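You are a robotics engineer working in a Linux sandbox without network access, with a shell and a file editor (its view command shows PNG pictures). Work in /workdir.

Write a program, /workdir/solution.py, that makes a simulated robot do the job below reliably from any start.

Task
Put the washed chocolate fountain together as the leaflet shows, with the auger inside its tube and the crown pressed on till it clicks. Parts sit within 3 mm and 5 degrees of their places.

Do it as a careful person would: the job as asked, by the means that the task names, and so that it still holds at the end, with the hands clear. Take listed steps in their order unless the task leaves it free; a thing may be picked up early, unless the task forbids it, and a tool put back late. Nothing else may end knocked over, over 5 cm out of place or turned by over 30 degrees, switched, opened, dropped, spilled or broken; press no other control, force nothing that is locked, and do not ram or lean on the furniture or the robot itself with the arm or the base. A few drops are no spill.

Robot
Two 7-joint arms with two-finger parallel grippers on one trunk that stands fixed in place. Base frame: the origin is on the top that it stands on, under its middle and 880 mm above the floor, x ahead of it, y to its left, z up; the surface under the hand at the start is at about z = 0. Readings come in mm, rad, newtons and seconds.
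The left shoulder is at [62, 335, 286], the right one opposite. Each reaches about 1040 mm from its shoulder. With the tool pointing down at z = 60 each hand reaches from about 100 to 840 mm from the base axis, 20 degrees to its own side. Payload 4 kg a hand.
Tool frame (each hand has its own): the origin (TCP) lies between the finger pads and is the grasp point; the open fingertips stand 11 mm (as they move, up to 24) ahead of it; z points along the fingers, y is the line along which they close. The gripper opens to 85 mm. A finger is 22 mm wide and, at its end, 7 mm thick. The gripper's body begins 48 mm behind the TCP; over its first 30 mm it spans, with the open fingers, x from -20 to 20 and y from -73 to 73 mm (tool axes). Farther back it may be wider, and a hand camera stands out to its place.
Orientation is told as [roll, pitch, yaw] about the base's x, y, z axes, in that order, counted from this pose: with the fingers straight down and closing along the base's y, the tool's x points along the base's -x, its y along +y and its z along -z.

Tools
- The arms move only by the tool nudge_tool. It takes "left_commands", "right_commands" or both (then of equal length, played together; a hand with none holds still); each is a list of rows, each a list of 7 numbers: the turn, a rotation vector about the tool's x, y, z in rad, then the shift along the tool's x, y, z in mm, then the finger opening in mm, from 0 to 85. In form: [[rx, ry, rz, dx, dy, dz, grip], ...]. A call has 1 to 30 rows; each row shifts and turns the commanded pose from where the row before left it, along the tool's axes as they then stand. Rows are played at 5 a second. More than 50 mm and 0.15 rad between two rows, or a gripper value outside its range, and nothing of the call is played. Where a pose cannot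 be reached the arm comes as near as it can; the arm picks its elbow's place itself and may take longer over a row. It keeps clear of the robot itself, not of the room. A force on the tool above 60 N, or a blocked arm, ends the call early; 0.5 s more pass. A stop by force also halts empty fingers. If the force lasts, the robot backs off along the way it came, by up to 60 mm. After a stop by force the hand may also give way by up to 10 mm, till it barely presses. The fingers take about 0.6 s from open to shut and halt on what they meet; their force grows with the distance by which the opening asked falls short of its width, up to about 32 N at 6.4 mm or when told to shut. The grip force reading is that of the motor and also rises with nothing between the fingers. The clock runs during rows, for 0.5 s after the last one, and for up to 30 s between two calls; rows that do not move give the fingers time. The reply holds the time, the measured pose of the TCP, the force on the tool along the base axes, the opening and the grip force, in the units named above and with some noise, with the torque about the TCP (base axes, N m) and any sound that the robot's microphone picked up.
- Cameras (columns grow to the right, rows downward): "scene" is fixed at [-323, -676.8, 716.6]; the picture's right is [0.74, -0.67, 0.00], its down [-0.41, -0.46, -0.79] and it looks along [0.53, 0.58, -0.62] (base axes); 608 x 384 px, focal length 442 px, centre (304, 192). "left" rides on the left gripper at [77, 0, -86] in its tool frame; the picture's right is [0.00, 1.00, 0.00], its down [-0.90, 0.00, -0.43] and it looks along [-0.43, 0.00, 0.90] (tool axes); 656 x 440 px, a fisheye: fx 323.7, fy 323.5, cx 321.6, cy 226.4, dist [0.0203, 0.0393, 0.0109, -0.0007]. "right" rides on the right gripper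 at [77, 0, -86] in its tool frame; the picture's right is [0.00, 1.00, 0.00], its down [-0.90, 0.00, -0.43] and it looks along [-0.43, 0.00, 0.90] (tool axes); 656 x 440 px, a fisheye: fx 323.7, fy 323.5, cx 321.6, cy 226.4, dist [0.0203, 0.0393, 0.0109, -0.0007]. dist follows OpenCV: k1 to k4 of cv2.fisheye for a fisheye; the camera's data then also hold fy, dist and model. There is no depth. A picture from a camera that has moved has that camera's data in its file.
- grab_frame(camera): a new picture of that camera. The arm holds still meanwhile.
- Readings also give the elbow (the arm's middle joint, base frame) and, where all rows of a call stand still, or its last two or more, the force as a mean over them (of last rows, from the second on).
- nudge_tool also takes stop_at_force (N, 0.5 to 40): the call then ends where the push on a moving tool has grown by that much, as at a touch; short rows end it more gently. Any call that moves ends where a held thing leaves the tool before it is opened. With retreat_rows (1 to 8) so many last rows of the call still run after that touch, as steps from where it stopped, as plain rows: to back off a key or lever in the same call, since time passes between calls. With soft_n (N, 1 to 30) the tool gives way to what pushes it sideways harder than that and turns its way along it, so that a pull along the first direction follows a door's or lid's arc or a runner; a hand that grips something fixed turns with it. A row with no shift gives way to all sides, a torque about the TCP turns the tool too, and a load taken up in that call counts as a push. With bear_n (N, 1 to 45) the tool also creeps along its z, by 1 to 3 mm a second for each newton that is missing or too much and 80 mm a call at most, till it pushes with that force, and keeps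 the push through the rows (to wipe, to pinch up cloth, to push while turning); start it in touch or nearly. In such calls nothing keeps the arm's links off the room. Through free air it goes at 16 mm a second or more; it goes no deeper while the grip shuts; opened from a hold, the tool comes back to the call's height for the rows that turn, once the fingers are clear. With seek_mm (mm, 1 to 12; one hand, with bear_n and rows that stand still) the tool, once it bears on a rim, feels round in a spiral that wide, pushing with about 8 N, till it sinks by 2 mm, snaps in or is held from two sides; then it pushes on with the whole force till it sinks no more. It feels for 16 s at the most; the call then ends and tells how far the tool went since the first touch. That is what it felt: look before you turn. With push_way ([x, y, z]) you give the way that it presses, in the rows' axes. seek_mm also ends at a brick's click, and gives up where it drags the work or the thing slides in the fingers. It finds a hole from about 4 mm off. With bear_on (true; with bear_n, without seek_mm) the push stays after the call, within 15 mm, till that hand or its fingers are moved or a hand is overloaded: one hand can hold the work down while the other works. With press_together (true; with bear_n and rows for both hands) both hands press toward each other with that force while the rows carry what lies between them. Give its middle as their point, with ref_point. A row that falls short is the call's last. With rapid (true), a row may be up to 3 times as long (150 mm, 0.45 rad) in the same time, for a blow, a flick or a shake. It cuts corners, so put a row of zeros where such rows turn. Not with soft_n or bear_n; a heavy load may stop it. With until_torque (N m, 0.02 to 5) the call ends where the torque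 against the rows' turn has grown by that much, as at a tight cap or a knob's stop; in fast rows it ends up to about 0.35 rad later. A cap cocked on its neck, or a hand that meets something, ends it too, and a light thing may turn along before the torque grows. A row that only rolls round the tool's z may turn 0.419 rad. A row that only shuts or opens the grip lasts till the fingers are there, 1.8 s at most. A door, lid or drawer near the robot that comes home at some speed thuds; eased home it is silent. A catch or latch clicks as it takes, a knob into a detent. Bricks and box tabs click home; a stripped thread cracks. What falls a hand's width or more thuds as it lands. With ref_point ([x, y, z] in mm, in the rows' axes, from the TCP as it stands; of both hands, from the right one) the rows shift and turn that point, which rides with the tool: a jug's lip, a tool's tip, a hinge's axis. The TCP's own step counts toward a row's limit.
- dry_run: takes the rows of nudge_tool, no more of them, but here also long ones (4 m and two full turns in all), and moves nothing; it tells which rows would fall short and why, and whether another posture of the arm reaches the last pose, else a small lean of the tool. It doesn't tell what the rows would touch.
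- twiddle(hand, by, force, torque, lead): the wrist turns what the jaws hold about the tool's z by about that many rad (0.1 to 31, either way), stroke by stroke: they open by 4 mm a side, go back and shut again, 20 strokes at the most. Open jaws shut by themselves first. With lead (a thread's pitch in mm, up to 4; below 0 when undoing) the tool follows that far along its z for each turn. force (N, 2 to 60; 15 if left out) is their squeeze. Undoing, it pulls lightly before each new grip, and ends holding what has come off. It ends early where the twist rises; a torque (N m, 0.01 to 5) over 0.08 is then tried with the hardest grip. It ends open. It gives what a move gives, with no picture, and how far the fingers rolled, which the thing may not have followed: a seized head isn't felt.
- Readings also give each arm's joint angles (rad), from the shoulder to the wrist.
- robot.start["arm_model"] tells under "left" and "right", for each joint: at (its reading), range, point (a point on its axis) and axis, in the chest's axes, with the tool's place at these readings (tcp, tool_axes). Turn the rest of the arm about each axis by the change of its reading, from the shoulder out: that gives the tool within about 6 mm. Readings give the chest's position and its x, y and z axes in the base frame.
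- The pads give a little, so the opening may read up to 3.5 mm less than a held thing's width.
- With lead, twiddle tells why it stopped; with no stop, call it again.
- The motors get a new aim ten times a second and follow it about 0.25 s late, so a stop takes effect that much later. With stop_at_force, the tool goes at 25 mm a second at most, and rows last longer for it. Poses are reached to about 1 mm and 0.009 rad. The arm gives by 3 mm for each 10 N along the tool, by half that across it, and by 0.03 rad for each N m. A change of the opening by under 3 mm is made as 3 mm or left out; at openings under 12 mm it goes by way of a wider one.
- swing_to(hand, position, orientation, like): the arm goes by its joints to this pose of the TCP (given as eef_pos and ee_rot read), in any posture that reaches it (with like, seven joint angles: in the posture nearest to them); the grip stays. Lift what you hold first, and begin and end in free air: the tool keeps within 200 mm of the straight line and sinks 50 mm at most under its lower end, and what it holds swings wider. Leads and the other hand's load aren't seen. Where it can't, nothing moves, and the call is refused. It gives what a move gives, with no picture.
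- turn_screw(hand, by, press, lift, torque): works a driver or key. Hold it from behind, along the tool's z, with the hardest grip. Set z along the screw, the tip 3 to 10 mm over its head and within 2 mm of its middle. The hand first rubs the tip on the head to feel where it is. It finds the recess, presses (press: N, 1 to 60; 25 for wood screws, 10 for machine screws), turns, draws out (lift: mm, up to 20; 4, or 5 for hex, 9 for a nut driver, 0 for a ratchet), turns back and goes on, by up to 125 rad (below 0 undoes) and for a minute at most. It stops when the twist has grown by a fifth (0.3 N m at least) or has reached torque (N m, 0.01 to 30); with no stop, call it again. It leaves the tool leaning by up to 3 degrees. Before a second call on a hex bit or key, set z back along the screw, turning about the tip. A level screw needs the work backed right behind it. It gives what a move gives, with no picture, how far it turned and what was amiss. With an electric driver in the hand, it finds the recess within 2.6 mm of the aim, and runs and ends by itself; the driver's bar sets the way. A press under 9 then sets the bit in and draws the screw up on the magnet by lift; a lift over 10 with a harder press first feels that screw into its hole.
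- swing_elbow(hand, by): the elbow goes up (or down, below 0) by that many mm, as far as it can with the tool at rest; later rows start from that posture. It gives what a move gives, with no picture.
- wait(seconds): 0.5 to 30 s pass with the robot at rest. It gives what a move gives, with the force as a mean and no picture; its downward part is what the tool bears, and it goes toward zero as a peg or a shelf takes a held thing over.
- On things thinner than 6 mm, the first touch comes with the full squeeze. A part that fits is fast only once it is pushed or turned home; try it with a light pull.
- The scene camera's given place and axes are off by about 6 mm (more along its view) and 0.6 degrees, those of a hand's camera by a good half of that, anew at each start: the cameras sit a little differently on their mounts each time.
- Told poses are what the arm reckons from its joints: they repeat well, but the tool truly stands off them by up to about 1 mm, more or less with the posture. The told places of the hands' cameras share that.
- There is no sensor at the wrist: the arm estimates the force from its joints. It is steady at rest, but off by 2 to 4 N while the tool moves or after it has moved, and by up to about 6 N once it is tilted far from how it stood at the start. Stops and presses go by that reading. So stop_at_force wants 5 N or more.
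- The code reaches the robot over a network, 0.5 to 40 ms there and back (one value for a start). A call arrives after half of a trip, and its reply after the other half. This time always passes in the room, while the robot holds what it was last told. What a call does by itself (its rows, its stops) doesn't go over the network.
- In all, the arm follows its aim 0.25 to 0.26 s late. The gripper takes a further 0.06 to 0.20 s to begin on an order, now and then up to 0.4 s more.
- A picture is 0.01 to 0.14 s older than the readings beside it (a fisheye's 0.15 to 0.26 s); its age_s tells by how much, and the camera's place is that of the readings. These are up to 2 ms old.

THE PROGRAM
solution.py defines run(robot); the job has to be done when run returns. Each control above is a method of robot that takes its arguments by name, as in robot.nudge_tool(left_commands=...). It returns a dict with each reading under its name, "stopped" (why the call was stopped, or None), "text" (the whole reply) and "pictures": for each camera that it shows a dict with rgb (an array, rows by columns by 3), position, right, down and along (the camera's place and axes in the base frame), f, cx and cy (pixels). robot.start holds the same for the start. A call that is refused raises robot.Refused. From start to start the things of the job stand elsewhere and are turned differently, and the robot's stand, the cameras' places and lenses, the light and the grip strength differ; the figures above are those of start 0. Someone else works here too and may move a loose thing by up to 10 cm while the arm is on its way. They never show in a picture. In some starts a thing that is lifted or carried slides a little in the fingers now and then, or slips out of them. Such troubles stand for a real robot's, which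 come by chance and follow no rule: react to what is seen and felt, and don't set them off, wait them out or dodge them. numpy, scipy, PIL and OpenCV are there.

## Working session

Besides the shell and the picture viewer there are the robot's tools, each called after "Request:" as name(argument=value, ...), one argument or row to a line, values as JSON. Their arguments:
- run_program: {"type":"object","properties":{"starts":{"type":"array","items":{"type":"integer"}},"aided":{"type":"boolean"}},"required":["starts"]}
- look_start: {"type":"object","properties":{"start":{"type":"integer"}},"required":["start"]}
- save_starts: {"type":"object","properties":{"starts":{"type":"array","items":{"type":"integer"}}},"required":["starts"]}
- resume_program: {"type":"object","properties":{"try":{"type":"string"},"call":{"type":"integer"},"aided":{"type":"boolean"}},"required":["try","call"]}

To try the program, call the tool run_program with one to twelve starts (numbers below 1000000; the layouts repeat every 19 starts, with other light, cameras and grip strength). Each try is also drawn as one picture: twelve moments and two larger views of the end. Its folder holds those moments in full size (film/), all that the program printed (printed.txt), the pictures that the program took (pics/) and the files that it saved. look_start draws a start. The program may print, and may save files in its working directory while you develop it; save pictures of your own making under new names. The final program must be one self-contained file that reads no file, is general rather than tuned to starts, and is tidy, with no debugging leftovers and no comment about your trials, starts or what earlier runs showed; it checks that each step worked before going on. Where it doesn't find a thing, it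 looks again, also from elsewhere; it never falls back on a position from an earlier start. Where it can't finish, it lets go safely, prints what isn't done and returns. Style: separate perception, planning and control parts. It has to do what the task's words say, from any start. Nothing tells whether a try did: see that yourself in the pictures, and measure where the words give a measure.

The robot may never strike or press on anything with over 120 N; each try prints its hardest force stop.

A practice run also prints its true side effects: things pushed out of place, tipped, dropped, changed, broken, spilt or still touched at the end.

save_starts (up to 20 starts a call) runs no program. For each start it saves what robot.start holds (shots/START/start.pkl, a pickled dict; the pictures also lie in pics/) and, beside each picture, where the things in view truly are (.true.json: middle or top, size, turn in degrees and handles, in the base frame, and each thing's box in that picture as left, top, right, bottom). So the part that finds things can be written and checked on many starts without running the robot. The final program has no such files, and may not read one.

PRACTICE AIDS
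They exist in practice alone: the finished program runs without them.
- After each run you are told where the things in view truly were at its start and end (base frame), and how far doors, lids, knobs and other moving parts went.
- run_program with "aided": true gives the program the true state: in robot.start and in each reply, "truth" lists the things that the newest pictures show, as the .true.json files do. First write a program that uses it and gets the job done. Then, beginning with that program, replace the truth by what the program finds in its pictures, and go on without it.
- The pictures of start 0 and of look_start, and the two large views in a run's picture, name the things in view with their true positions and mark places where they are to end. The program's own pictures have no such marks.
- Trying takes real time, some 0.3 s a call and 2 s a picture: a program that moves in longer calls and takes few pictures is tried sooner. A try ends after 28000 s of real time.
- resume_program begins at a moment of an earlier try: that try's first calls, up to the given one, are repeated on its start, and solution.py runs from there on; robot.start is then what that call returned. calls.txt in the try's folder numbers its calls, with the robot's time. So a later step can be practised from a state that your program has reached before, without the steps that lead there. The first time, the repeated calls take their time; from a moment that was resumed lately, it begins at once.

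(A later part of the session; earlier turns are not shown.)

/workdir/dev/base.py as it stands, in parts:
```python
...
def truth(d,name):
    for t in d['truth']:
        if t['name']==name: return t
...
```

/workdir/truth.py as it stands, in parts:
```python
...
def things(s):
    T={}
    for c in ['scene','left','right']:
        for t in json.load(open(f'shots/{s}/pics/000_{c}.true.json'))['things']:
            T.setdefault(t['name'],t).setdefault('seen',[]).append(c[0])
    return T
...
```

```bash
cd /workdir; cat src/40_kin.py src/45_plan.py src/60_hand.py
```

```text
# ======================================================================================
# Planning: arms, clearances and ways
# ======================================================================================

class Chain:
    """The kinematics of one arm, for batches of postures."""

    def __init__(self, model, chest, chest_axes):
        self.at = np.array(model["at"])
        self.limits = np.array(model["range"])
        self.points = chest + np.array(model["point"]) @ chest_axes
        self.axes = unit(np.array(model["axis"]) @ chest_axes)
        self.tcp = chest + np.array(model["tcp"]) @ chest_axes
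        self.tool = Rotation.from_matrix((np.array(model["tool_axes"]) @ chest_axes).T).as_matrix()
        self.cross = transposed(np.cross(self.axes[:, None], np.eye(3)))
        tcp, self.upright_tool, points, axes = self.forward(np.zeros(7))
        self.signs = np.sign(axes[:, 1] + axes[:, 2])
        self.shoulder = points[1]
        self.upper, self.fore, self.hand = np.diff([*points[[1, 3, 5], 2], tcp[2]])

    def forward(self, q):
        """TCP, tool axes, and a point and the axis of each joint."""
        rotation = np.broadcast_to(np.eye(3), q.shape[:-1] + (3, 3))
        shift = np.zeros(q.shape[:-1] + (3,))
        points, axes = [], []
        for i in range(7):
            points.append(rotation @ self.points[i] + shift)
            axes.append(rotation @ self.axes[i])
            a, k = (q[..., i] - self.at[i])[..., None, None], self.cross[i]
            rotation = rotation @ (np.eye(3) + np.sin(a) * k + (1 - np.cos(a)) * (k @ k))
            shift = points[-1] - rotation @ self.points[i]
        return rotation @ self.tcp + shift, rotation @ self.tool, np.stack(points, -2), np.stack(axes, -2)

    def follow(self, q, tcp, tool, rounds=2):
        """Go toward a pose by least joint motion, as the arm does.  Gives the posture and the miss."""
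        for _ in range(rounds):
            now, now_tool, points, axes = self.forward(q)
            twist = np.cross(transposed(now_tool), transposed(tool)).sum(axis=-2) / 2
            miss = np.concatenate([(tcp - now) / 1000, twist], axis=-1)
            columns = np.concatenate([np.cross(axes, now[..., None, :] - points) / 1000, axes], axis=-1)
            pull = np.linalg.solve(transposed(columns) @ columns + 2e-5 * np.eye(6), miss[..., None])
            q = q + np.clip((columns @ pull)[..., 0], -0.4, 0.4)
        return q, 1000 * norm(miss[..., :3]) + 300 * norm(miss[..., 3:])

    def postures(self, tcp, tool):
        """Postures for each pose, over elbow swivels and both wrist bends: (pose index, q)."""
        grid = np.array(list(itertools.product(range(len(tcp)), np.radians([0, -22, 22, -45, 45]), (1, -1))))
        index, swivel, bend = grid[:, 0].astype(int), grid[:, 1:2], grid[:, 2]
        reach = tcp[index] - self.hand * tool[index, :, 2] - self.shoulder
        length = norm(reach)[:, None]
        usable = (length[:, 0] > 245) & (length[:, 0] < self.upper + self.fore - 15)
        index, swivel, bend, reach, length = (a[usable] for a in (index, swivel, bend, reach, length))
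        if not len(index):
            return index, np.zeros((0, 7))
        way = reach / length
        across = unit(np.cross(UP, way))
        along = (self.upper ** 2 - self.fore ** 2 + length ** 2) / (2 * length)
        out = np.cross(way, across) * np.cos(swivel) + across * np.sin(swivel)
        upper = unit(way * along + out * np.sqrt(self.upper ** 2 - along ** 2))
        fore = unit(reach - self.upper * upper)
        hinge = unit(np.cross(upper, fore))
        upper_frame, fore_frame = (np.stack([np.cross(hinge, z), hinge, z], axis=-1) for z in (upper, fore))
        ahead, behind = (self._zyz(upper_frame, np.full(len(index), s)) for s in (1, -1))
        wound = [np.abs(a[:, [0, 2]]).max(axis=1, keepdims=True) for a in (ahead, behind)]
        wrist = self._zyz(transposed(fore_frame) @ tool[index] @ self.upright_tool.T, bend)
        q = np.column_stack([np.where(wound[0] <= wound[1], ahead, behind), angle_between(upper, fore), wrist])
        q, miss = self.follow(q * self.signs, tcp[index], tool[index], 4)
        good = (miss < 1) & (self.strain(q) < np.inf)
        return index[good], q[good]

    @staticmethod
    def _zyz(m, sign):
        return np.column_stack([np.arctan2(sign * m[:, 1, 2], sign * m[:, 0, 2]),
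                                sign * np.arccos(np.clip(m[:, 2, 2], -1, 1)),
                                np.arctan2(sign * m[:, 2, 1], -sign * m[:, 2, 0])])

    def strain(self, q):
        """How awkward a posture is: near a joint's end or a straight wrist.  Infinite if too near."""
        room = np.minimum(q - self.limits[:, 0], self.limits[:, 1] - q)
        room = room - [0.35, 0.3, 0.35, 0.04, 0.35, 0.15, 0.35]
        cost = np.sum(np.maximum(1 - room / [0.6, 0.4, 0.6, 0.2, 0.6, 0.3, 0.6], 0) ** 2, axis=-1)
        cost = cost + 1.5 * np.maximum(1 - np.abs(q[..., 5]) / 0.5, 0) ** 2
        return np.where((room > 0).all(axis=-1), cost, np.inf)


def hand_balls(opening):
    """Balls (x, y, z, radius) in the tool frame that cover a hand.  The first eight are its pads."""
    half, tip = opening / 2, float(fingertip(opening))
    pads = [(x, half + 4, tip - back, 4.5) for x in (-6.5, 6.5) for back in (4.5, 14)]
    links = [(0, half + 9, tip - 30, 11), (0, half + 14, tip - 50, 16), (0, half / 2 + 36, -58, 16),
             (0, 14, -70, 22), (48, 24, -168, 28)]
    middle = [(0, 0, -108, 42), (80, 0, -94, 20), (52, 0, -112, 14), (0, 0, -155, 46), (0, 0, -205, 46),
              (0, 0, -255, 46)]
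    paired = [(x, s * y, z, r) for x, y, z, r in pads + links for s in (1, -1)]
    return np.array(paired + middle)


def load_balls(body):
    """Balls that cover a body, in the frame that its pose is given in."""
    radius, height = body.shape.radius, body.shape.height
    if height > 2 * radius:
        centres = [body.at(h) for h in np.linspace(radius, height - radius, 7)]
        return np.column_stack([centres, np.full(7, radius)])
    ring = heading(np.arange(12) * np.pi / 6) * (radius - height / 2) @ basis(body.axis).T + body.middle
    return np.column_stack([np.vstack([ring, body.middle]), np.full(13, height / 2)])


def placed_balls(balls, tcp, tool):
    centres = tcp[..., None, :] + balls[:, :3] @ transposed(tool)
    return np.concatenate([centres, np.broadcast_to(balls[:, 3:], centres.shape[:-1] + (1,))], axis=-1)


def arm_balls(points):
    """Balls that cover an arm from its wrist to its shoulder, for its joints' points."""
    shoulder, elbow, wrist = (points[..., i, None, :] for i in (1, 3, 5))
    centres = np.concatenate([wrist + (elbow - wrist) * np.linspace(0, 1, 5)[:, None],
                              elbow + (shoulder - elbow) * np.linspace(0.2, 0.8, 4)[:, None]], axis=-2)
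    radii = np.array([52, 46, 46, 50, 62, 55, 55, 55, 55.0])[:, None]
    return np.concatenate([centres, np.broadcast_to(radii, centres.shape[:-1] + (1,))], axis=-1)


def rod_distance(points, a, b):
    a, way = np.asarray(a, float), np.asarray(b, float) - a
    share = np.clip(np.sum((points - a) * way, axis=-1) / np.sum(way * way, axis=-1), 0, 1)
    return norm(points - a - share[..., None] * way)


class Room:
    """What one arm has to keep clear of: furniture, the robot itself and the parts."""

    SHELF_FRONT, SHELF_UNDERSIDE = 345.0, 510.0      # the wall shelf, at the nearest it may be
    LEAFLET_FOOT, LEAFLET_SLOPE = 470.0, 0.73
    CROWDED_FROM = 340.0                             # crockery may stand on the counter behind this
    ABOVE_FLAT, ABOVE_ALL = 32.0, 155.0              # over boards and tools; over anything loose

    def __init__(self, chain, bodies, other_arm, floor):
        self.chain, self.bodies, self.other_arm, self.floor = chain, list(bodies), other_arm, floor

    def without(self, *shapes):
        return Room(self.chain, [b for b in self.bodies if b.shape not in shapes], self.other_arm, self.floor)

    def gap(self, q, balls, floor=None):
        """The least clearance of the arm and of these balls on its tool."""
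        tcp, tool, points, _ = self.chain.forward(q)
        on_tool = placed_balls(balls, tcp, tool)
        every = np.concatenate([on_tool, arm_balls(points)], axis=-2)
        centres, (x, _, z, radii) = every[..., :3], np.moveaxis(every, -1, 0)
        fixed = [z - (self.floor if floor is None else floor),
                 np.hypot(np.maximum(self.SHELF_FRONT - x, 0), np.maximum(self.SHELF_UNDERSIDE - z, 0)),
                 (self.LEAFLET_FOOT + self.LEAFLET_SLOPE * z - x) / np.hypot(1, self.LEAFLET_SLOPE),
                 rod_distance(centres, (0, 0, 0), (0, 0, 100)) - 85,
                 rod_distance(centres, (0, 0, 100), (-200, 0, 1000)) - 40,
                 *(body.distance(centres) for body in self.bodies)]
        gaps = [(np.minimum.reduce(fixed) - radii).min(axis=-1)]
        shoulder = self.chain.shoulder
        for a, b in ((shoulder * [1, 1, 0], shoulder), (shoulder * [1, -1, 0], shoulder * [1, -1, 1]),
                     (shoulder, points[..., 3, None, :])):
            gaps.append((rod_distance(on_tool[..., :3], a, b) - 55 - on_tool[..., 3]).min(axis=-1))
        big = every[..., np.r_[balls[:, 3] > 15, np.ones(9, bool)], :]
        for *centre, radius in self.other_arm:
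            gaps.append((norm(big[..., :3] - centre) - big[..., 3]).min(axis=-1) - radius - 15)
        return np.minimum.reduce(gaps)

    def crowding(self, q, balls):
        """How far the hand reaches, low down, into the crowded back of the counter."""
        x, _, z, radii = np.moveaxis(placed_balls(balls, *self.chain.forward(q)[:2]), -1, 0)
        return np.maximum(np.minimum(x + radii - self.CROWDED_FROM, self.ABOVE_ALL + radii - z), 0).max(axis=-1)

    def passable(self, start, goal, balls):
        """A test for the postures on a way: well clear of all, or as clear as the way's ends are."""
        ends = np.array([start, goal])
        least, most = min(15.0, *(self.gap(ends, balls) - 3)), self.crowding(ends, balls).max() + 8
        return lambda q: (self.gap(q, balls) > least) & (self.crowding(q, balls) < most)

    def route(self, start, goal, balls):
        """Postures that lead by straight joint moves from start to goal, or None."""
        passable = self.passable(start, goal, balls)

        def clear(a, b):
            shares = np.linspace(0, 1, 3 + int(np.abs(b - a).sum(axis=-1).max() / 0.2))[1:-1, None, None]
            return passable(a + (b - a) * shares).all(axis=0)

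        if clear(start[None], goal[None])[0]:
            return [goal]
        random = np.random.default_rng(0)
        for spread in (0.15, 0.35, 0.7):
            vias = start + (goal - start) * random.uniform(0, 1, (500, 1)) + random.normal(0, spread, (500, 7))
            vias = vias[self.chain.strain(vias) < np.inf]
            vias = vias[(self.gap(vias, balls) > 25) & passable(vias)]
            vias = vias[np.argsort(norm(vias - start) + norm(vias - goal))][:50]
            if not len(vias):
                continue
            reached, leads_on = clear(start[None], vias), clear(vias, goal[None])
            if (reached & leads_on).any():
                return [vias[reached & leads_on][0], goal]
            pairs = np.array(list(itertools.product(vias[reached][:7], vias[leads_on][:7])))
            linked = clear(pairs[:, 0], pairs[:, 1]) if len(pairs) else np.zeros(0, bool)
            if linked.any():
                return [*pairs[linked][0], goal]
        return None

    def glide(self, start, goal, balls):
        """The tool poses of a joint move, if the arm can follow them safely by itself; else None."""
        count = 1 + int(max(norm(goal - start), np.abs(goal - start).sum() / 2) / 0.11)
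        poses = list(zip(*self.chain.forward(np.linspace(start, goal, count + 1)[1:])[:2]))
        path = [start]
        for pose in poses:
            path.append(self.chain.follow(path[-1], *pose, rounds=3)[0])
        path = np.array(path)
        steady = np.abs(path[-1] - goal).max() < 0.45 and np.abs(np.diff(path, axis=0)).max() < 0.2
        safe = (self.chain.strain(path[1:]) < 2.5).all() and self.passable(start, goal, balls)(path).all()
        return poses if steady and safe else None


def steps_between(a, b, length=25.0, angle=0.13):
    """Poses from a to b (each a batch of TCPs and tool axes), straight and evenly turning."""
    twist = turn_vector(transposed(a[1]) @ b[1])
    count = max(1, int(np.ceil(max(norm(b[0] - a[0]).max() / length, norm(twist).max() / angle))))
    return [(a[0] + (b[0] - a[0]) * k / count, a[1] @ turn(twist * k / count)) for k in range(1, count + 1)]


def rehearse(chain, q, poses):
    """Play straight moves through the poses from postures q.  Gives each leg's postures, and a cost."""
    now, legs, worst, travel = chain.forward(q)[:2], [], np.zeros(len(q)), np.zeros(len(q))
    for pose in poses:
        leg = []
        for step in steps_between(now, pose, 30.0, 0.2):
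            before = q
            q, miss = chain.follow(q, *step)
            travel += norm(q - before)
            lost = (miss > 12) | (np.abs(q - before).max(axis=1) > 0.55)
            worst = np.where(lost, np.inf, np.maximum(worst, chain.strain(q)))
            leg.append(q)
        legs.append(np.array(leg))
        now = pose
    return legs, worst + 0.15 * travel



CAMERA_PLACE = np.array([77.0, 0.0, -86.0])      # in the tool frame
CAMERA_PITCH = 0.444                             # the camera looks this far toward the fingers


def plan_view(room, start, balls, target, distance, azimuth=None, slant=0.1):
    """Postures, best first, whose camera sees the target from this distance.

    The line of sight is about `slant` off the vertical; `azimuth` is where the camera's side of
    the hand should point.
    """
    grid = np.array(list(itertools.product(np.radians(np.arange(-180, 180, 15)), np.radians([0, 20, 40, 60]),
                                           (-0.25, -0.05, 0.15))))
    toward, lean, in_picture = grid.T
    tool = tool_axes(heading(toward), UP, lean)
    sight = CAMERA_PITCH + in_picture
    ray = np.column_stack([-np.sin(sight), np.zeros(len(grid)), np.cos(sight)])
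    tcp = target - apply(tool, CAMERA_PLACE + distance * ray)
    cost = 3 * np.abs(np.abs(lean - sight) - slant) + np.abs(in_picture + 0.1)
    if azimuth is not None:
        cost += 2 * angle_between(heading(toward), heading(azimuth))
    index, q = room.chain.postures(tcp, tool)
    q = q[np.argsort(cost[index] + room.chain.strain(q) + 0.4 * norm(q - start))][:400]
    return q[(room.gap(q, balls) > 15) & (room.crowding(q, balls) < 1)]


def plan_parking(room, start, balls):
    """Postures, best first, at the arm's own end of the counter, out of the other arm's way."""
    side = np.sign(room.chain.shoulder[1])
    toward = np.radians(np.arange(-180, 180, 30))
    tcp = np.tile([215.0, 610.0 * side, 290.0], (len(toward), 1))
    _, q = room.chain.postures(tcp, tool_axes(heading(toward), UP, np.zeros(len(toward))))
    q = q[np.argsort(2 * room.chain.strain(q) + 0.4 * norm(q - start))]
    return q[room.gap(q, balls) > 15]

# ======================================================================================
# Control
# ======================================================================================

class Trouble(Exception):
    """A step did not go as planned; the job looks again and tries it anew."""


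class NoWay(Trouble):
    """An arm cannot get to where it was to go."""


class Hand:
    """One arm with its gripper and camera."""

    def __init__(self, robot, side):
        self.robot, self.side = robot, side
        start = robot.start
        self.chain = Chain(start["arm_model"][side], np.array(start["chest position"]),
                           np.array(start["chest axes"]))
        self.mount = Mount()
        self._read(start)
        self.grip = float(np.clip(self.opening, 0, 85))

    def _read(self, reply):
        self.reply = reply
        self.tcp = np.array(reply[self.side + "_eef_pos"], float)
        self.tool = Rotation.from_euler("xyz", reply[self.side + "_ee_rot"]).as_matrix() @ TOOL_DOWN
        self.q = np.array(reply[self.side + "_joint angles"], float)
        self.force = np.array(reply[self.side + "_contact_force"], float)
        self.opening = float(reply[self.side + "_opening"])

    @property
    def balls(self):
        return hand_balls(self.opening)

    def outline(self):
        """Balls that cover the whole arm as it stands."""
        on_tool = placed_balls(self.balls, self.tcp, self.tool)
        return np.vstack([on_tool[on_tool[:, 3] > 15], arm_balls(self.chain.forward(self.q)[2])])

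    def rows(self, poses, length=40.0, angle=0.145):
        rows, now = [], (self.tcp, self.tool)
        for pose in poses:
            for step in steps_between(now, pose, length, angle):
                twist, shift = turn_vector(now[1].T @ step[1]), now[1].T @ (step[0] - now[0])
                rows.append([*map(float, twist), *map(float, shift), self.grip])
                now = step
        return rows

    def play(self, rows, **options):
        """Play rows; gives why they were stopped, or None."""
        for first in range(0, len(rows), 30):
            self._read(self.robot.nudge_tool(**{self.side + "_commands": rows[first:first + 30]}, **options))
            if self.reply["stopped"]:
                return self.reply["stopped"]
        return None

    def move(self, *poses, length=40.0):
        """Straight moves through free air."""
        stopped = self.play(self.rows(poses, length))
        if stopped:
            raise Trouble(f"the {self.side} hand was stopped: {stopped}")
        if norm(self.tcp - poses[-1][0]) > 12:
            raise NoWay(f"the {self.side} hand fell short of its aim")

    def settle(self, tcp, tool, within=0.45):
        """Go to a pose and take out what friction in the joints leaves over."""
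        self.move((tcp, tool), length=20.0)
        for _ in range(3):
            if norm((self.tcp - tcp) * [1, 1, 0.4]) < within and norm(turn_vector(self.tool.T @ tool)) < 0.007:
                break
            self.move((tcp, tool))

    def feel(self, shift, force):
        """Shift slowly till the tool meets something with this force; gives whether it did."""
        stopped = self.play(self.rows([(self.tcp + shift, self.tool)], 5.0), stop_at_force=force)
        if stopped and "changed by as much" not in stopped:
            raise Trouble(f"the {self.side} hand was stopped: {stopped}")
        return bool(stopped)

        self.grip = float(opening)
        self.play([[0.0] * 6 + [self.grip]] * 2)

    def swing(self, goal):
        """Go by the joints to a posture, in short swings that keep to the straight joint move."""
        start = self.q
        count = int(np.ceil((np.abs(goal - start) / [1.5, 0.8, 1.5, 0.8, 1.5, 1.0, 3.0]).max()))
        for q in np.linspace(start, goal, count + 1)[1:]:
            tcp, tool = self.chain.forward(q)[:2]
            angles = Rotation.from_matrix(tool @ TOOL_DOWN).as_euler("xyz")
            try:
                self._read(self.robot.swing_to(hand=self.side, position=tcp.tolist(),
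                                               orientation=angles.tolist(), like=q.tolist()))
            except self.robot.Refused as refusal:
                raise NoWay(f"the {self.side} arm refused a swing: {refusal}") from None
            if self.reply["stopped"]:
                raise Trouble(f"the {self.side} arm was stopped: {self.reply['stopped']}")

    def travel(self, room, goals):
        """Go through free air to the first of these postures that a way leads to."""
        for goal in goals[:8]:
            try:
                for via in room.route(self.q, goal, self.balls) or ():
                    poses = room.glide(self.q, via, self.balls)
                    if poses:
                        self.move(*poses, length=48.0)
                    if np.abs(self.q - via).max() > 0.6 or not poses:
                        self.swing(via)
                    if np.array_equal(via, goal):
                        return
            except NoWay:
                continue
        raise NoWay(f"the {self.side} arm found no way to its aim")

    def shoot(self):
        """A picture from the hand's camera, once the arm has come to rest."""
        time.sleep(0.35)
        reply = self.robot.grab_frame(camera=self.side)
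        if self.side + "_eef_pos" in reply:
            self._read(reply)
        return Shot(reply["pictures"][self.side], self.mount, self.tcp, self.tool, self.opening)
```

```bash
cd /workdir; cat dev/dbg.py dev/util.py dev/d8.py dev/tdet.py dev/tdet2.py dev/e7.py; ls dev runs shots | head -120
```

```text
import pickle
np.set_printoptions(precision=2,suppress=True,linewidth=200)
_n=[0]
_shoot=Hand.shoot
def _dshoot(self):
    s=_shoot(self); _n[0]+=1
    pickle.dump(dict(picture=s.picture,side=self.side,tcp=self.tcp,tool=self.tool,opening=self.opening,q=self.q,mount=self.mount.error.copy(),truth=self.reply.get('truth'),time=self.reply.get('time_s')),open(f'shot{_n[0]:03d}.pkl','wb'))
    print(f'   [shot {_n[0]} {self.side} t={self.reply.get("time_s")}]')
    return s
Hand.shoot=_dshoot
def notes(reply):
    return [l[:150] for l in reply['text'].split('\n') if not any(l.startswith(k) for k in ('left_','right_','chest','time_s','hardest press','stops so far')) and 'allow a turn' not in l and 'changed by as much' not in l]
_read=Hand._read
def _dread(self,reply):
    _read(self,reply)
    n=[l for l in notes(reply) if 'picture' not in l and l.strip()]
    if n: print('   !',reply.get('time_s'),n)
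Hand._read=_dread
_swing=Hand.swing
def _dswing(self,goal):
    t=self.reply['time_s']; q=self.q
    try: _swing(self,goal)
    except Trouble as e: print('   swing trouble',e,'from',q,'to',goal); raise
    print(f'   swing {self.side} {np.abs(goal-q).max():.2f} rad {self.reply["time_s"]-t:.1f}s')
Hand.swing=_dswing
_travel=Hand.travel
def _dtravel(self,room,goals):
    t=self.reply['time_s']; w=time.time(); q=self.q
    _travel(self,room,goals)
    print(f'   travel {self.side} {np.abs(self.q-q).max():.2f} rad {self.reply["time_s"]-t:.1f}s wall {time.time()-w:.1f} tcp',self.tcp.round(),'q',self.q,'qerr',np.abs(self.q-goals[0]).max().round(2))
Hand.travel=_dtravel
import sys; sys.path.insert(0,'/workdir'); sys.path.insert(0,'/workdir/dev')
import pickle,glob,json
from lib import *
import lib
from mont import mont
import truth as TR
np.set_printoptions(precision=2,suppress=True,linewidth=200)
NAMES={'fountain motor base':BASE,'fountain bowl':BOWL,'fountain auger':AUGER,'fountain tube':TUBE,'spacer collar':COLLAR,'large fountain tier':LARGE,'middle fountain tier':MIDDLE,'small fountain tier':SMALL,'fountain crown':CROWN}
def load(f): return pickle.load(open(f,'rb'))
def tbody(t):
    sh=NAMES[t['name']]; c=np.array(t['centre'],float)
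    ax=UP.copy()
    if t['tilt']>60:
        a=np.radians(t['yaw']-90); tl=np.radians(t['tilt']); ax=heading(a)*np.sin(tl)+UP*np.cos(tl)
    b=Body(sh,c-ax*sh.height/2,ax)
    if t['tilt']==0: b.foot[2]=t['foot_top_z'][0]
    return b
def overlay(shot,bodies,centre=None,half=None,size=400,others=(),raw=False):
    img=np.ascontiguousarray(shot.picture['rgb'][...,::-1])
    if centre is None: u0=np.zeros(2); k=size/img.shape[1]; out=cv2.resize(img,None,fx=k,fy=k,interpolation=cv2.INTER_CUBIC); off=(k-1)/2
    else:
        c=shot.project(np.array(centre,float)); h=half*324/norm(centre-shot.eye); k=size/(2*h); u0=c-h; off=0
        out=cv2.warpAffine(img,np.array([[k,0,-u0[0]*k],[0,k,-u0[1]*k]]),(size,size),flags=cv2.INTER_CUBIC)
    if not raw:
      for b in bodies:
        s=Sighting(b,shot,[o for o in list(bodies)+list(others) if o is not b])
        if len(s.points)==0: continue
        w,_,miss,wt=s.match(b,np.zeros(3),0.8)
        for p,q in zip((shot.project(w)-u0)*k+off,wt):
            cv2.circle(out,(int(p[0]*8),int(p[1]*8)),8,(0,255,0) if q>0.35 else (255,0,255),-1,cv2.LINE_AA,3)
    return out
from util import *
def shots_of(run, M=None):
    M=M or {'left':Mount(),'right':Mount()}
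    out=[]
    for f in sorted(glob.glob(f'runs/{run}/shot*.pkl')):
        p=load(f); s=Shot(p['picture'],M[p['side']],p['tcp'],p['tool'],p['opening']); s.side=p['side']; s.name=f[-7:-4]; s.rec=p; out.append(s)
    return out,M
if __name__=='__main__':
    S,M=shots_of('008_start6')
    mont([np.ascontiguousarray(s.picture['rgb'][...,::-1]) for s in S[:18]][::2],'v/a.png',3,0.9,[s.name for s in S[:18]][::2])
    ims=[]
    for s in S[18:27]:
        im=np.ascontiguousarray(s.picture['rgb'][...,::-1]).copy(); im[~s.free]=im[~s.free]//2+np.array([0,60,0],np.uint8); ims.append(im)
    mont(ims,'v/b.png',3,0.9,[s.name for s in S[18:27]])
from d8 import *
import sys
RUN={s:(f'009_start{s}' if s in (5,7,11,12) else f'010_start{s}') for s in (0,1,2,3,4,5,6,7,8,9,10,11,12,13,14,16)}
INV={v:k for k,v in NAMES.items()}
def prep(st):
    S,M=shots_of(RUN[st]); T=TR.things(st)
    for s in S:
        for t in s.rec['truth']: T.setdefault(t['name'],t)
    return S,M,T
if __name__=='__main__':
  for st in map(int,sys.argv[1:]):
    S,M,T=prep(st); t0=time.time()
    b=find(BASE,S[1:2],[Overhead(S[1])],[])[0]; sc=b.score
    b,=fit([b],[resting_prior(b)],S,(7,6,5)+COARSE,calibrate=True); m0={k:m.error.copy() for k,m in M.items()}
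    O=[Overhead(s) for s in S]; found=[b]; line=f'{st}: base {sc:.2f} '
    for sh in (BOWL,LARGE,MIDDLE,SMALL,CROWN,COLLAR,AUGER,TUBE):
        c=np.array(T[INV[sh]]['centre']); r=find(sh,S,O,found)
        wrong=[q.score for q in r if norm(q.middle-c)>15]; right=[q.score for q in r if norm(q.middle-c)<=15]
        line+=f"{sh.name[:3]}{'*' if T[INV[sh]]['tilt'] else ''} {max(right,default=0):.2f}/{max(wrong,default=0):.2f} "
        if r: found.append(r[0])
    pr=[resting_prior(b) if levelled(b) else near(b,10,4,.15) for b in found]
    out=fit(found,pr,S,(2.5,2)+FINE,calibrate=True)
    print(line,f'{time.time()-t0:.0f}s')
    print('     err',' '.join(f"{np.round(o.middle-T[INV[o.shape]]['centre']-[0,0,.5*(o.shape in (AUGER,CROWN))*-1],1).tolist()}" for o in out).replace(', ',','))
    print('     mounts',*[np.r_[m0[k][:3],M[k].error*[1,1,1,57,57,57]].round(1).tolist() for k in M])
from tdet import *
for st in map(int,sys.argv[1:]):
    S,M,T=prep(st); t0=time.time()
    b=guesses(attitudes(BASE,False)[:1],[Overhead(S[1])],COUNTER,1)[0]
    b,=fit([b],[resting_prior(b)],S,(7,6,5)+COARSE,calibrate=True); m0={k:m.error.copy() for k,m in M.items()}
    O=[Overhead(s) for s in S]; found=[b]; line=f'{st}: '
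    for sh in (BOWL,LARGE,MIDDLE,SMALL,CROWN,COLLAR): found.append(find(sh,S,O,found)[0])
    pr=[resting_prior(b) if levelled(b) else near(b,10,4,.15) for b in found]
    found=fit(found,pr,S,(2.5,2)+FINE,calibrate=True)
    print(st,'err',' '.join(f"{np.round(o.middle-T[INV[o.shape]]['centre']-[0,0,.5*(o.shape in (AUGER,CROWN))*-1],1).tolist()}" for o in found).replace(', ',','),'mounts',*[np.r_[M[k].error*[1,1,1,57,57,57]].round(1).tolist() for k in M])
    O=[Overhead(s) for s in S]
    lib.SURE=2
    for sh in (AUGER,TUBE):
        c=np.array(T[INV[sh]]['centre']); r=find(sh,S,O,found)
        print('    ',sh.name,' | '.join(f"{'**' if norm(q.middle-c)<15 else ''}{q.score:.2f} ({q.middle[0]:.0f},{q.middle[1]:.0f}) t{np.degrees(q.tilt):.0f} b{tone(q,S):.2f}" for q in r))
    lib.SURE=0.5
def run(robot):
    w0=time.time()
    T={t['name']:t for t in robot.start['truth']}
    H={s:Hand(robot,s) for s in ('left','right')}
    def room(h): return Room(h.chain,[],H['left' if h.side=='right' else 'right'].outline(),Room.ABOVE_ALL)
    for h in H.values():
        if h.tcp[0]>270: h.move((np.r_[270,h.tcp[1:]],h.tool))
    h=H['right']; h.travel(room(h),plan_parking(room(h),h.q,h.balls))
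    base=np.array(T['fountain motor base']['centre'],float)
    for side,sg in (('left',1),('right',-1)):
        h=H[side]
        for c,d,az in (((290,sg*420,0),400,sg*0.4),((290,sg*170,0),400,sg*-0.3),(base,290,sg*-1.7),(base,290,sg*0.4)):
            try: h.travel(room(h),plan_view(room(h),h.q,h.balls,np.array(c,float),d,az))
            except Trouble as e: print(e); continue
            h.shoot()
        if side=='left': h.travel(room(h),plan_parking(room(h),h.q,h.balls))
    print('wall',w0,time.time())
dev:
base.py
cam.py
crop.py
d8.py
dbg.py
dims.py
e1.py
e2.py
e3.py
e4.py
e5.py
e6.py
e7.py
joint.py
kin0.py
scan.py
tdet.py
tdet2.py
util.py

runs:
002_start0
003_start0
004_start0
005_start10
006_start10
007_start10
008_start6
009_start11
009_start12
009_start5
009_start7
010_start0
010_start1
010_start10
010_start13
010_start14
010_start16
010_start2
010_start3
010_start4
010_start6
010_start8
010_start9

shots:
0
1
10
11
12
13
14
15
16
17
18
2
3
4
5
6
7
8
9
```

View /workdir/start0/pics/000_scene.png

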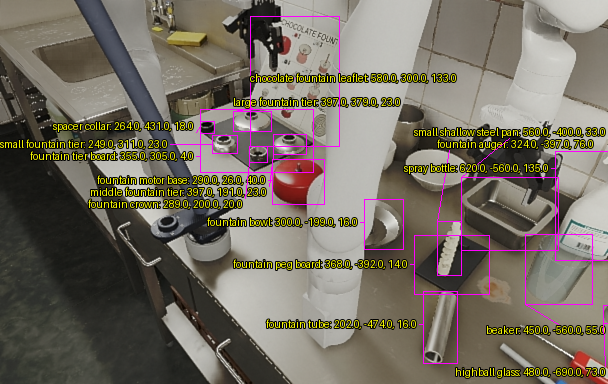

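```bash
cd /workdir; cat truth.py mont.py; cat dev/e5.py; ls runs/007_start10 | head -30; tail -5 runs/007_start10/calls.txt; ls runs/010_start8
```

```text
import json,glob
def things(s):
    T={}
    for c in ['scene','left','right']:
        for t in json.load(open(f'shots/{s}/pics/000_{c}.true.json'))['things']:
            T.setdefault(t['name'],t).setdefault('seen',[]).append(c[0])
    return T
if __name__=='__main__':
  import pickle
  for s in range(19):
    T=things(s)
    d=pickle.load(open(f'shots/{s}/start.pkl','rb'))
    print('==',s,d['left_eef_pos'],d['right_eef_pos'],d['chest position'],d['pictures']['scene']['position'])
    for n in sorted(T):
        t=T[n]
        if 'fountain' in n or 'spacer' in n:
            print('  ',n.replace('fountain ','').ljust(18),[int(x) for x in t['centre']],[int(x) for x in t['size']],int(t['yaw']),t['tilt'],''.join(t['seen']))
    print('   others:',[(n,[int(x) for x in T[n]['centre']]) for n in T if not('fountain' in n or 'spacer' in n)])
import sys,cv2,numpy as np
def mont(files,out,cols,scale=1.0,labels=None):
    ims=[cv2.imread(f) if isinstance(f,str) else f for f in files]
    ims=[cv2.resize(i,None,fx=scale,fy=scale,interpolation=cv2.INTER_AREA if scale<1 else cv2.INTER_CUBIC) for i in ims]
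    h=max(i.shape[0] for i in ims);w=max(i.shape[1] for i in ims)
    rows=(len(ims)+cols-1)//cols
    M=np.zeros((rows*h,cols*w,3),np.uint8)
    for k,i in enumerate(ims):
        r,c=divmod(k,cols);M[r*h:r*h+i.shape[0],c*w:c*w+i.shape[1]]=i
        if labels: cv2.putText(M,str(labels[k]),(c*w+4,r*h+16),0,0.5,(0,255,255),1,cv2.LINE_AA)
    cv2.imwrite(out,M)
if __name__=='__main__':
    mont(sys.argv[4:],sys.argv[1],int(sys.argv[2]),float(sys.argv[3]),[f.split('/')[-1][:-4] for f in sys.argv[4:]])
def T(a,n):
    a.r.grab_frame(camera=a.side); a.nudge([[0,0,0,0,0,0,a.grip]]); return where(a,n)
def ring(L,n,c,zg,R,b,dz):
    L.grip=62; L.go([min(c[0],330),c[1],150],R); L.go([c[0],c[1],100],R); L.snap(n[:5]+'0'); exact(L,[c[0],c[1],zg+12],R); down(L,25); z=L.p[2]+2
    exact(L,[c[0],c[1],max(z,zg)],R); L.set_grip(0,2); L.snap(n[:5]+'1'); z=L.p[2]
    L.go([min(c[0],330),c[1],120],R); L.go([300,200,270],R); L.go([b[0],b[1],270],R); exact(L,[b[0],b[1],z-8+212],R); T(L,n); L.snap(n[:5]+'2')
    down(L,dz); T(L,n); probe(L,2)
def run(robot):
    L=Arm(robot,'left'); A=Arm(robot,'right'); R=tool(D(-60),0); b=np.array([282,34,0]); A.grip=60
    A.go([300,-300,220],R); A.go([345,-338,190],R); A.go([355,-338,168],R); A.go([394,-338,168],R,stop_at_force=8)
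    c=np.array([394,-338,71]); exact(A,[c[0],c[1],135],R); A.set_grip(0,2); A.snap('t1')
    A.go([394,-338,150],R); A.go([300,-300,160],R); A.go([290,-200,350],R); A.go([282,34,350],R); exact(A,[282,34,340],R); A.snap('t2'); T(A,'fountain tube')
    down(A,112); down(A,50); T(A,'fountain tube'); probe(A,3)
    A.set_grip(55,2); A.go([282,34,270],R); A.snap('t3'); T(A,'fountain tube')
    A.go([290,-400,260],R)
    R=tool(D(-90),0); L.go([300,500,250],R)
    ring(L,'large fountain tier',[380,371],42,R,b,120)
    L.set_grip(62,3); L.go([b[0],b[1],270],R); T(L,'large fountain tier')
    ring(L,'middle fountain tier',[402,212],42,R,b,120)
    L.set_grip(62,3); L.go([b[0],b[1],270],R); T(L,'middle fountain tier')
    ring(L,'fountain crown',[278,163],32,R,b,40)
    d=L.nudge([[0,0,0,0,0,0,0]]*10,bear_n=15); print(L.p,L.f,short(d)); T(L,'fountain crown')
    d=L.nudge([[0,0,0,0,0,0,0]]*10,bear_n=30); print(L.p,L.f,short(d)); T(L,'fountain crown')
    L.set_grip(75,3); L.go([b[0],b[1],290],R); T(L,'fountain crown'); L.snap('end')
calls.txt
end.pkl
film
film.png
fount0.pkl
fount1.pkl
fount2.pkl
large0.pkl
large1.pkl
large2.pkl
middl0.pkl
middl1.pkl
middl2.pkl
pics
printed.txt
solution.py
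t1.pkl
t2.pkl
t3.pkl
198 191.4 s nudge_tool
199 192.1 s nudge_tool
200 192.1 s grab_frame
201 192.8 s nudge_tool
202 192.9 s grab_frame
calls.txt
film
film.png
pics
printed.txt
shot001.pkl
shot002.pkl
shot003.pkl
shot004.pkl
shot005.pkl
shot006.pkl
shot007.pkl
shot008.pkl
solution.py
```

```bash
cd /workdir; cat runs/007_start10/printed.txt | cut -c1-220 | tail -50; python -c "
import truth
for s in (10,):
    for n,t in truth.things(s).items():
        if 'fountain' in n or 'spacer' in n: print(n,t)
"
```

```text
   stopped: stopped in row 5 (left hand): the force on the tool changed by as much as was asked; the commanded pose now lies on the row's line, as far along as the tool got
   down -> [315.  284.4  72.4] [0.7 1.9 4.3] 62.9 ['hardest press of base, trunk or arm so far: 71 N', 'stops so far: 4', "stopped in row 5 (left hand): the force on the tool changed by as much as was asked; the commande
   exact [-85.5  72.1  -1.1] [-0.67 -1.32 -1.18] 2
grip 0 -> 0.0 30.5 [ 0.8  1.3 20.8]
left go [330 212 120] err [-11.8  71.  -40.4] 2.36 f [ 3.   2.8 17.1] op 0.0 t 148.8
left go [300 200 270] err [  14.6   79.4 -185.1] 2.36 f [0.1 0.7 2. ] op 0.0 t 149.6
left go [282  34 270] err [  30.9  242.8 -183.2] 2.47 f [0.8 0.4 1.1] op 0.0 t 150.3
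   exact [  26.9  235.8 -188.4] [-1.34 -1.86 -2.14] 2
   truth middle fountain tier ([402.0, 212.0, 23.0], -87.0, 0, [8.0, 38.0])
   stopped: stopped in row 6 (left hand): the force on the tool changed by as much as was asked; the commanded pose now lies on the row's line, as far along as the tool got
   down -> [309.  270.6  80.1] [-1.  -1.8  1.9] 0.0 ['hardest press of base, trunk or arm so far: 71 N', 'stops so far: 4', "stopped in row 6 (left hand): the force on the tool changed by as much as was asked; the comman
   truth middle fountain tier ([402.0, 212.0, 23.0], -87.0, 0, [8.0, 38.0])
     probe [2, 0, 0] [0.6 0.4 0.3] [-2.2 -0.9  2.3]
     probe [-4, 0, 0] [-2.  -0.1  0.1] [-1.1 -0.2  1.9]
     probe [2, 0, 0] [-0.4 -0.3  0.2] [-1.7  0.7  2. ]
     probe [0, 2, 0] [0.2 1.6 0.3] [1.3 1.4 3. ]
     probe [0, -4, 0] [-0.9 -0.9  0.2] [1.4 0.7 0.7]
     probe [0, 2, 0] [ 0.  -0.2  0.3] [-2.   0.6  2.2]
grip 62 -> 61.9 0.1 [-0.1  2.6  3.5]
left go [282  34 270] err [  26.2  235.7 -189.2] 3.14 f [-0.7  0.7  0.5] op 61.9 t 163.9
   truth middle fountain tier ([402.0, 212.0, 23.0], -87.0, 0, [8.0, 38.0])
left go [278 163 150] err [ 29.4 104.6 -67.2] 3.14 f [-0.8  1.3 -0.3] op 61.9 t 165.3
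left go [278 163 100] err [ 27.1 103.3 -16.1] 3.14 f [0.  0.5 0.2] op 61.9 t 166.0
   exact [23.2 97.9 36.6] [-1.61 -2.22 -2.65] 2
   stopped: stopped in row 6 (left hand): the force on the tool changed by as much as was asked; the commanded pose now lies on the row's line, as far along as the tool got
   down -> [301.2 260.5  67.8] [-2.9 -0.4  3.2] 62.3 ['the left forearm leant on something, up to 19 N', 'hardest press of base, trunk or arm so far: 71 N', 'stops so far: 4', "stopped in row 6 (left hand): the force on 
   exact [19.  94.4 -1.7] [-1.66 -2.5  -2.76] 2
grip 0 -> 0.0 28.1 [-1.5  2.1  2.9]
   stopped: stopped in row 2 (left hand): the held thing left the tool; the commanded pose is now the measured one
left go [278 163 120] err [ 17.6  93.  -50.8] 4.08 f [-0.9  2.8  1.6] op 0.0 t 174.4
left go [300 200 270] err [  -5.4   54.3 -190.7] 4.08 f [-0.1  2.1  1.9] op 0.0 t 175.1
left go [282  34 270] err [  11.4  219.  -187.8] 4.16 f [0.  1.2 1.7] op 0.0 t 175.8
   exact [   9.7  214.7 -184.7] [-1.92 -2.92 -3.15] 2
   truth fountain crown ([278.0, 163.0, 20.0], -114.0, 0, [8.0, 31.0])
   down -> [295.4 246.4  68.4] [ 0.4 -0.7  0.3] 0.0 ['left hand out of reach, approached as far as the arm can: row 7 (row 7: joint 4, 6, 7 at its end (1 is at the shoulder); short by 6.0 mm and 0.035 rad)', 'the left fo
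   truth fountain crown ([278.0, 163.0, 20.0], -114.0, 0, [8.0, 31.0])
     probe [2, 0, 0] [ 1.8 -0.5  0.3] [-1.5  0.3 -0.5]
     probe [-4, 0, 0] [-4.  -0.5 -0.1] [-0.6 -0.4  1.3]
     probe [2, 0, 0] [-0.1 -1.2  0.5] [-1.4 -0.4  0.8]
     probe [0, 2, 0] [-1.2  2.6 -1.3] [-1.2 -0.3  1.9]
     probe [0, -4, 0] [-0.9 -1.7  0.3] [-2.2  2.   2. ]
     probe [0, 2, 0] [-0.7  0.4 -0.6] [-1.6  0.2  0.3]
[297.1 244.7  65.7] [0.9 0.3 2.5] ['left hand out of reach, approached as far as the arm can: row 2 (row 2: joint 4, 6, 7 at its end (1 is at the shoulder); short by 0.0 mm and 0.0 rad)', "left joints allow a turn about 
   truth fountain crown ([278.0, 163.0, 20.0], -114.0, 0, [8.0, 31.0])
[298.5 245.4  64.9] [-1.2  0.4  3. ] ['left hand out of reach, approached as far as the arm can: row 1 (row 1: joint 4, 6, 7 at its end (1 is at the shoulder); short by 0.0 mm and 0.0 rad)', "left joints allow a turn abo
   truth fountain crown ([278.0, 163.0, 20.0], -114.0, 0, [8.0, 31.0])
   stopped: stopped in row 2 (left hand): the arm was blocked (forearm on something outside); the commanded pose is now the measured one
grip 75 -> 75.2 0.0 [0.1 1.2 2.1]
left go [282  34 290] err [  16.4  209.4 -221.6] 6.88 f [-0.4  0.   1.3] op 75.2 t 192.1
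   truth fountain crown ([278.0, 163.0, 20.0], -114.0, 0, [8.0, 31.0])
fountain motor base {'name': 'fountain motor base', 'centre': [282.0, 34.0, 40.0], 'size': [140.0, 140.0, 80.0], 'yaw': -97.0, 'tilt': 0, 'foot_top_z': [0.0, 80.0], 'box': [273, 186, 327, 238], 'seen': ['s', 'l', 'r']}
fountain bowl {'name': 'fountain bowl', 'centre': [321.0, -179.0, 16.0], 'size': [168.0, 164.0, 32.0], 'yaw': 102.0, 'tilt': 0, 'foot_top_z': [0.0, 32.0], 'box': [345, 213, 416, 273], 'seen': ['s', 'l', 'r']}
fountain auger {'name': 'fountain auger', 'centre': [326.0, -449.0, 76.0], 'size': [24.0, 24.0, 135.0], 'yaw': -80.0, 'tilt': 0, 'foot_top_z': [8.0, 143.0], 'box': [481, 273, 511, 311], 'seen': ['s', 'l', 'r']}
fountain tube {'name': 'fountain tube', 'centre': [394.0, -338.0, 71.0], 'size': [33.0, 33.0, 142.0], 'yaw': -16.0, 'tilt': 0, 'foot_top_z': [0.0, 142.0], 'seen': ['s', 'l', 'r']}
spacer collar {'name': 'spacer collar', 'centre': [242.0, 436.0, 17.0], 'size': [42.0, 42.0, 20.0], 'yaw': 27.0, 'tilt': 22, 'foot_top_z': [-3.0, 37.0], 'box': [171, 148, 188, 162], 'seen': ['s', 'l', 'r']}
large fountain tier {'name': 'large fountain tier', 'centre': [380.0, 371.0, 23.0], 'size': [120.0, 114.0, 30.0], 'yaw': -87.0, 'tilt': 0, 'foot_top_z': [8.0, 38.0], 'box': [209, 125, 250, 154], 'seen': ['s', 'l', 'r']}
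middle fountain tier {'name': 'middle fountain tier', 'centre': [402.0, 212.0, 23.0], 'size': [96.0, 91.0, 30.0], 'yaw': -87.0, 'tilt': 0, 'foot_top_z': [8.0, 38.0], 'box': [259, 145, 292, 170], 'seen': ['s', 'l', 'r']}
small fountain tier {'name': 'small fountain tier', 'centre': [277.0, 289.0, 23.0], 'size': [72.0, 68.0, 30.0], 'yaw': -87.0, 'tilt': 0, 'foot_top_z': [8.0, 38.0], 'box': [213, 159, 239, 182], 'seen': ['s', 'l', 'r']}
fountain crown {'name': 'fountain crown', 'centre': [278.0, 163.0, 20.0], 'size': [50.0, 50.0, 23.0], 'yaw': -114.0, 'tilt': 0, 'foot_top_z': [8.0, 31.0], 'box': [250, 180, 270, 199], 'seen': ['s', 'l', 'r']}
fountain peg board {'name': 'fountain peg board', 'centre': [371.0, -441.0, 14.0], 'size': [90.0, 170.0, 28.0], 'yaw': -80.0, 'tilt': 0, 'foot_top_z': [0.0, 28.0], 'box': [461, 266, 517, 331], 'seen': ['s', 'l', 'r']}
```

```bash
cd /workdir; python truth.py | cut -c1-110 | grep -v -E "others|board|leaflet" | awk '{printf "%s\n",$0}' | sed 's/  */ /g' | paste -sd' ' | sed 's/ == /\n== /g' | sed -E 's/\[[0-9]+, [0-9]+, [0-9]+\] (-?[0-9]+) ([0-9.]+) [slr]+/y\1 t\2;/g' | sed 's/, /,/g' | cut -c1-520
```

```text
== 0 [320.0,198.1,291.4] [354.5,-443.4,243.9] [0.0,-0.0,285.8] [-323. -676.8 716.6]  auger [324,-397,76] y-84 t0;  bowl [300,-199,16] y-119 t0;  crown [289,200,20] y-90 t0;  motor base [290,26,40] y-8 t0;  tube [202,-474,16] y-66 t90;  large tier [397,379,23] y-90 t0;  middle tier [397,191,23] y177 t0;  small tier [249,311,23] y143 t0;  spacer collar [264,431,18] y-95 t0;
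== 1 [322.0,194.7,308.8] [355.0,-442.6,244.2] [-0.1,-0.2,285.7] [-496.4 -743.3 960.4]  auger [293,-438,76] y-97 t0;  bowl [251,-194,16] y90 t0;  crown [292,164,20] y-46 t0;  motor base [272,42,40] y-91 t0;  tube [426,-321,71] y88 t0;  large tier [404,331,23] y174 t0;  middle tier [400,205,23] y-90 t0;  small tier [280,290,23] y-90 t0;  spacer collar [323,447,15] y-56 t15;
== 2 [324.4,190.0,265.1] [354.5,-443.1,244.2] [0.1,0.0,285.8] [-346.9 -661.9 587.4]  auger [242,-410,76] y-92 t0;  bowl [324,-183,16] y12 t0;  crown [301,161,20] y112 t0;  motor base [338,13,40] y168 t0;  tube [265,-317,71] y-1 t0;  large tier [383,363,23] y-90 t0;  middle tier [394,203,23] y-90 t0;  small tier [275,289,23] y-90 t0;  spacer collar [251,420,18] y-54 t0;
== 3 [300.2,226.7,306.3] [354.6,-443.0,244.7] [0.1,-0.1,285.9] [161.7 924.4 483.2]  auger [316,-424,76] y-91 t0;  bowl [259,-187,16] y131 t0;  crown [254,216,20] y99 t0;  motor base [346,51,40] y-85 t0;  tube [285,-342,71] y109 t0;  large tier [385,381,23] y-92 t0;  middle tier [392,221,23] y-92 t0;  small tier [252,320,23] y134 t0;  spacer collar [269,420,18] y-92 t0;
== 4 [264.4,267.7,265.2] [278.4,-560.2,244.2] [0.1,0.2,285.7] [-303.9 -592.1 905.4]  auger [247,-350,76] y-107 t0;  bowl [205,-153,16] y40 t0;  crown [193,226,20] y-164 t0;  motor base [294,76,40] y170 t0;  tube [276,-518,16] y161 t90;  large tier [337,415,23] y-90 t0;  middle tier [329,293,23] y-4 t0;  small tier [180,343,22] y-124 t17;  spacer collar [228,490,17] y-107 t21;
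== 5 [472.1,485.7,244.3] [278.5,-560.4,244.5] [0.0,-0.0,285.6] [-178.2 1043.4 976.1]  auger [207,-481,76] y-95 t0;  bowl [207,-269,16] y-90 t0;  crown [211,174,20] y5 t0;  motor base [278,-69,40] y-112 t0;  tube [354,-387,71] y139 t0;  large tier [335,320,23] y-93 t0;  middle tier [325,187,23] y90 t0;  small tier [224,251,23] y-93 t0;  spacer collar [179,394,15] y-117 t14;
== 6 [270.9,261.3,327.2] [278.5,-559.8,244.5] [0.0,-0.0,285.7] [ 5.8 737.7 876.6]  auger [261,-392,76] y-89 t0;  bowl [250,-122,16] y2 t0;  crown [267,223,20] y-12 t0;  motor base [269,70,40] y-70 t0;  tube [361,-280,71] y10 t0;  large tier [342,418,23] y-88 t0;  middle tier [359,258,23] y-88 t0;  small tier [207,352,23] y-93 t0;  spacer collar [226,462,18] y87 t0;
== 7 [225.6,768.7,261.6] [278.3,-560.2,244.4] [-0.1,0.0,285.8] [-317. -787.6 743.9]  auger [274,-371,76] y-92 t0;  bowl [227,-175,16] y-173 t0;  crown [185,268,20] y-26 t0;  motor base [291,51,40] y22 t0;  tube [307,-512,17] y0 t90;  large tier [353,411,23] y-5 t0;  middle tier [329,269,23] y-97 t0;  small tier [220,368,23] y-97 t0;  spacer collar [196,486,18] y-97 t0;
== 8 [335.6,314.0,268.5] [354.4,-442.7,244.6] [-0.1,0.0,285.7] [-395.3 -590. 744.2]  auger [243,-353,76] y-61 t0;  bowl [346,-95,16] y0 t0;  crown [271,261,20] y-90 t0;  motor base [292,107,40] y-87 t0;  tube [366,-436,16] y25 t90;  large tier [391,518,22] y-77 t9;  middle tier [391,281,23] y-90 t0;  small tier [271,366,23] y-90 t0;  spacer collar [275,450,18] y-147 t0;
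== 9 [318.8,199.9,260.4] [354.5,-442.9,244.8] [0.1,-0.0,285.8] [111.2 908. 529.3]  auger [276,-404,76] y-66 t0;  bowl [247,-194,16] y178 t0;  crown [289,178,20] y-87 t0;  motor base [262,11,40] y-60 t0;  tube [381,-401,79] y107 t0;  large tier [387,363,23] y-87 t0;  middle tier [396,204,23] y-91 t0;  small tier [256,279,23] y-173 t0;  spacer collar [253,423,18] y-112 t0;
== 10 [246.7,614.9,326.7] [354.5,-443.0,244.4] [0.0,0.0,285.8] [-256.9 -396.7 926.2]  auger [326,-449,76] y-80 t0;  bowl [321,-179,16] y102 t0;  crown [278,163,20] y-114 t0;  motor base [282,34,40] y-97 t0;  tube [394,-338,71] y-16 t0;  large tier [380,371,23] y-87 t0;  middle tier [402,212,23] y-87 t0;  small tier [277,289,23] y-87 t0;  spacer collar [242,436,17] y27 t22;
== 11 [308.4,215.7,363.5] [372.6,-52.2,271.3] [0.1,0.0,285.7] [128.1 824.8 686.5]  auger [302,-410,76] y-76 t0;  bowl [278,-168,16] y86 t0;  crown [243,186,20] y-34 t0;  motor base [289,15,40] y-95 t0;  tube [363,-534,16] y12 t90;  large tier [382,374,23] y-88 t0;  middle tier [372,186,23] y179 t0;  small tier [278,295,23] y-88 t0;  spacer collar [225,380,17] y-4 t21;
== 12 [361.1,284.5,369.7] [354.0,-443.2,244.2] [0.0,-0.1,285.7] [-538.8 -771.7 889.1]  auger [273,-385,76] y-83 t0;  bowl [267,-180,16] y77 t0;  crown [261,181,20] y10 t0;  motor base [285,17,40] y97 t0;  tube [250,-229,39] y18 t106;  large tier [388,394,23] y-7 t0;  middle tier [373,214,23] y-94 t0;  small tier [260,307,23] y-94 t0;  spacer collar [258,418,18] y-94 t0;
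== 13 [250.1,280.8,357.1] [278.4,-560.3,244.2] [-0.3,0.1,285.8] [-353.6 -538. 912.9]  auger [277,-349,76] y-89 t0;  bowl [238,-159,16] y50 t0;  crown [230,218,20] y-92 t0;  motor base [176,62,40] y-9 t0;  tube [336,-426,71] y141 t0;  large tier [350,448,23] y-5 t0;  middle tier [349,306,23] y-61 t0;  small tier [213,346,23] y-166 t0;  spacer collar [191,460,15] y-11 t16;
== 14 [333.4,174.8,369.8] [354.6,-442.9,244.5] [0.0,0.0,285.8] [102.5 819.1 739.1]  auger [261,-444,76] y-89 t0;  bowl [290,-217,16] y179 t0;  crown [280,185,20] y-90 t0;  motor base [346,-23,40] y170 t0;  tube [324,-466,79] y-178 t0;  large tier [397,358,23] y102 t0;  middle tier [400,205,23] y-90 t0;  small tier [228,313,22] y143 t15;  spacer collar [233,432,15] y85 t14;
== 15 [363.7,281.9,338.7] [354.9,-443.0,244.6] [0.0,0.2,285.8] [ 29.9 779.3 741.3]  auger [276,-429,76] y-66 t0;  bowl [288,-190,16] y-98 t0;  crown [308,171,20] y54 t0;  motor base [267,24,40] y-102 t0;  tube [350,-355,79] y117 t0;  large tier [385,363,23] y-86 t0;  middle tier [409,205,23] y-86 t0;  small tier [275,306,23] y-105 t0;  spacer collar [256,431,16] y3 t19;
== 16 [313.2,208.7,357.7] [354.3,-442.7,244.0] [0.1,0.0,285.9] [-228.4 -616.2 957.1]  auger [279,-404,76] y-91 t0;  bowl [294,-193,16] y128 t0;  crown [266,188,20] y-89 t0;  motor base [277,34,40] y-94 t0;  tube [343,-539,17] y178 t90;  large tier [370,370,23] y-89 t0;  middle tier [386,210,23] y-89 t0;  small tier [246,299,23] y102 t0;  spacer collar [233,427,18] y45 t0;
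== 17 [303.9,221.1,286.2] [354.4,-442.8,244.1] [0.0,-0.1,285.9] [-480.9 890.3 882.8]  auger [258,-405,76] y-102 t0;  bowl [266,-232,16] y-72 t0;  crown [247,196,20] y-100 t0;  motor base [335,2,40] y-85 t0;  tube [298,-435,79] y-101 t0;  large tier [384,354,23] y-100 t0;  middle tier [369,195,23] y-100 t0;  small tier [262,284,23] y-103 t0;  spacer collar [230,410,16] y140 t17;
== 18 [231.5,623.9,341.1] [354.3,-442.9,244.0] [0.0,-0.1,285.9] [-244.2 -462.1 947.4]  auger [285,-400,76] y-90 t0;  bowl [258,-218,16] y-50 t0;  crown [280,185,20] y-90 t0;  motor base [258,40,40] y-98 t0;  tube [352,-483,71] y52 t0;  large tier [404,391,23] y180 t0;  middle tier [380,202,23] y-18 t0;  small tier [251,304,23] y50 t0;  spacer collar [232,424,15] y15 t16;
```

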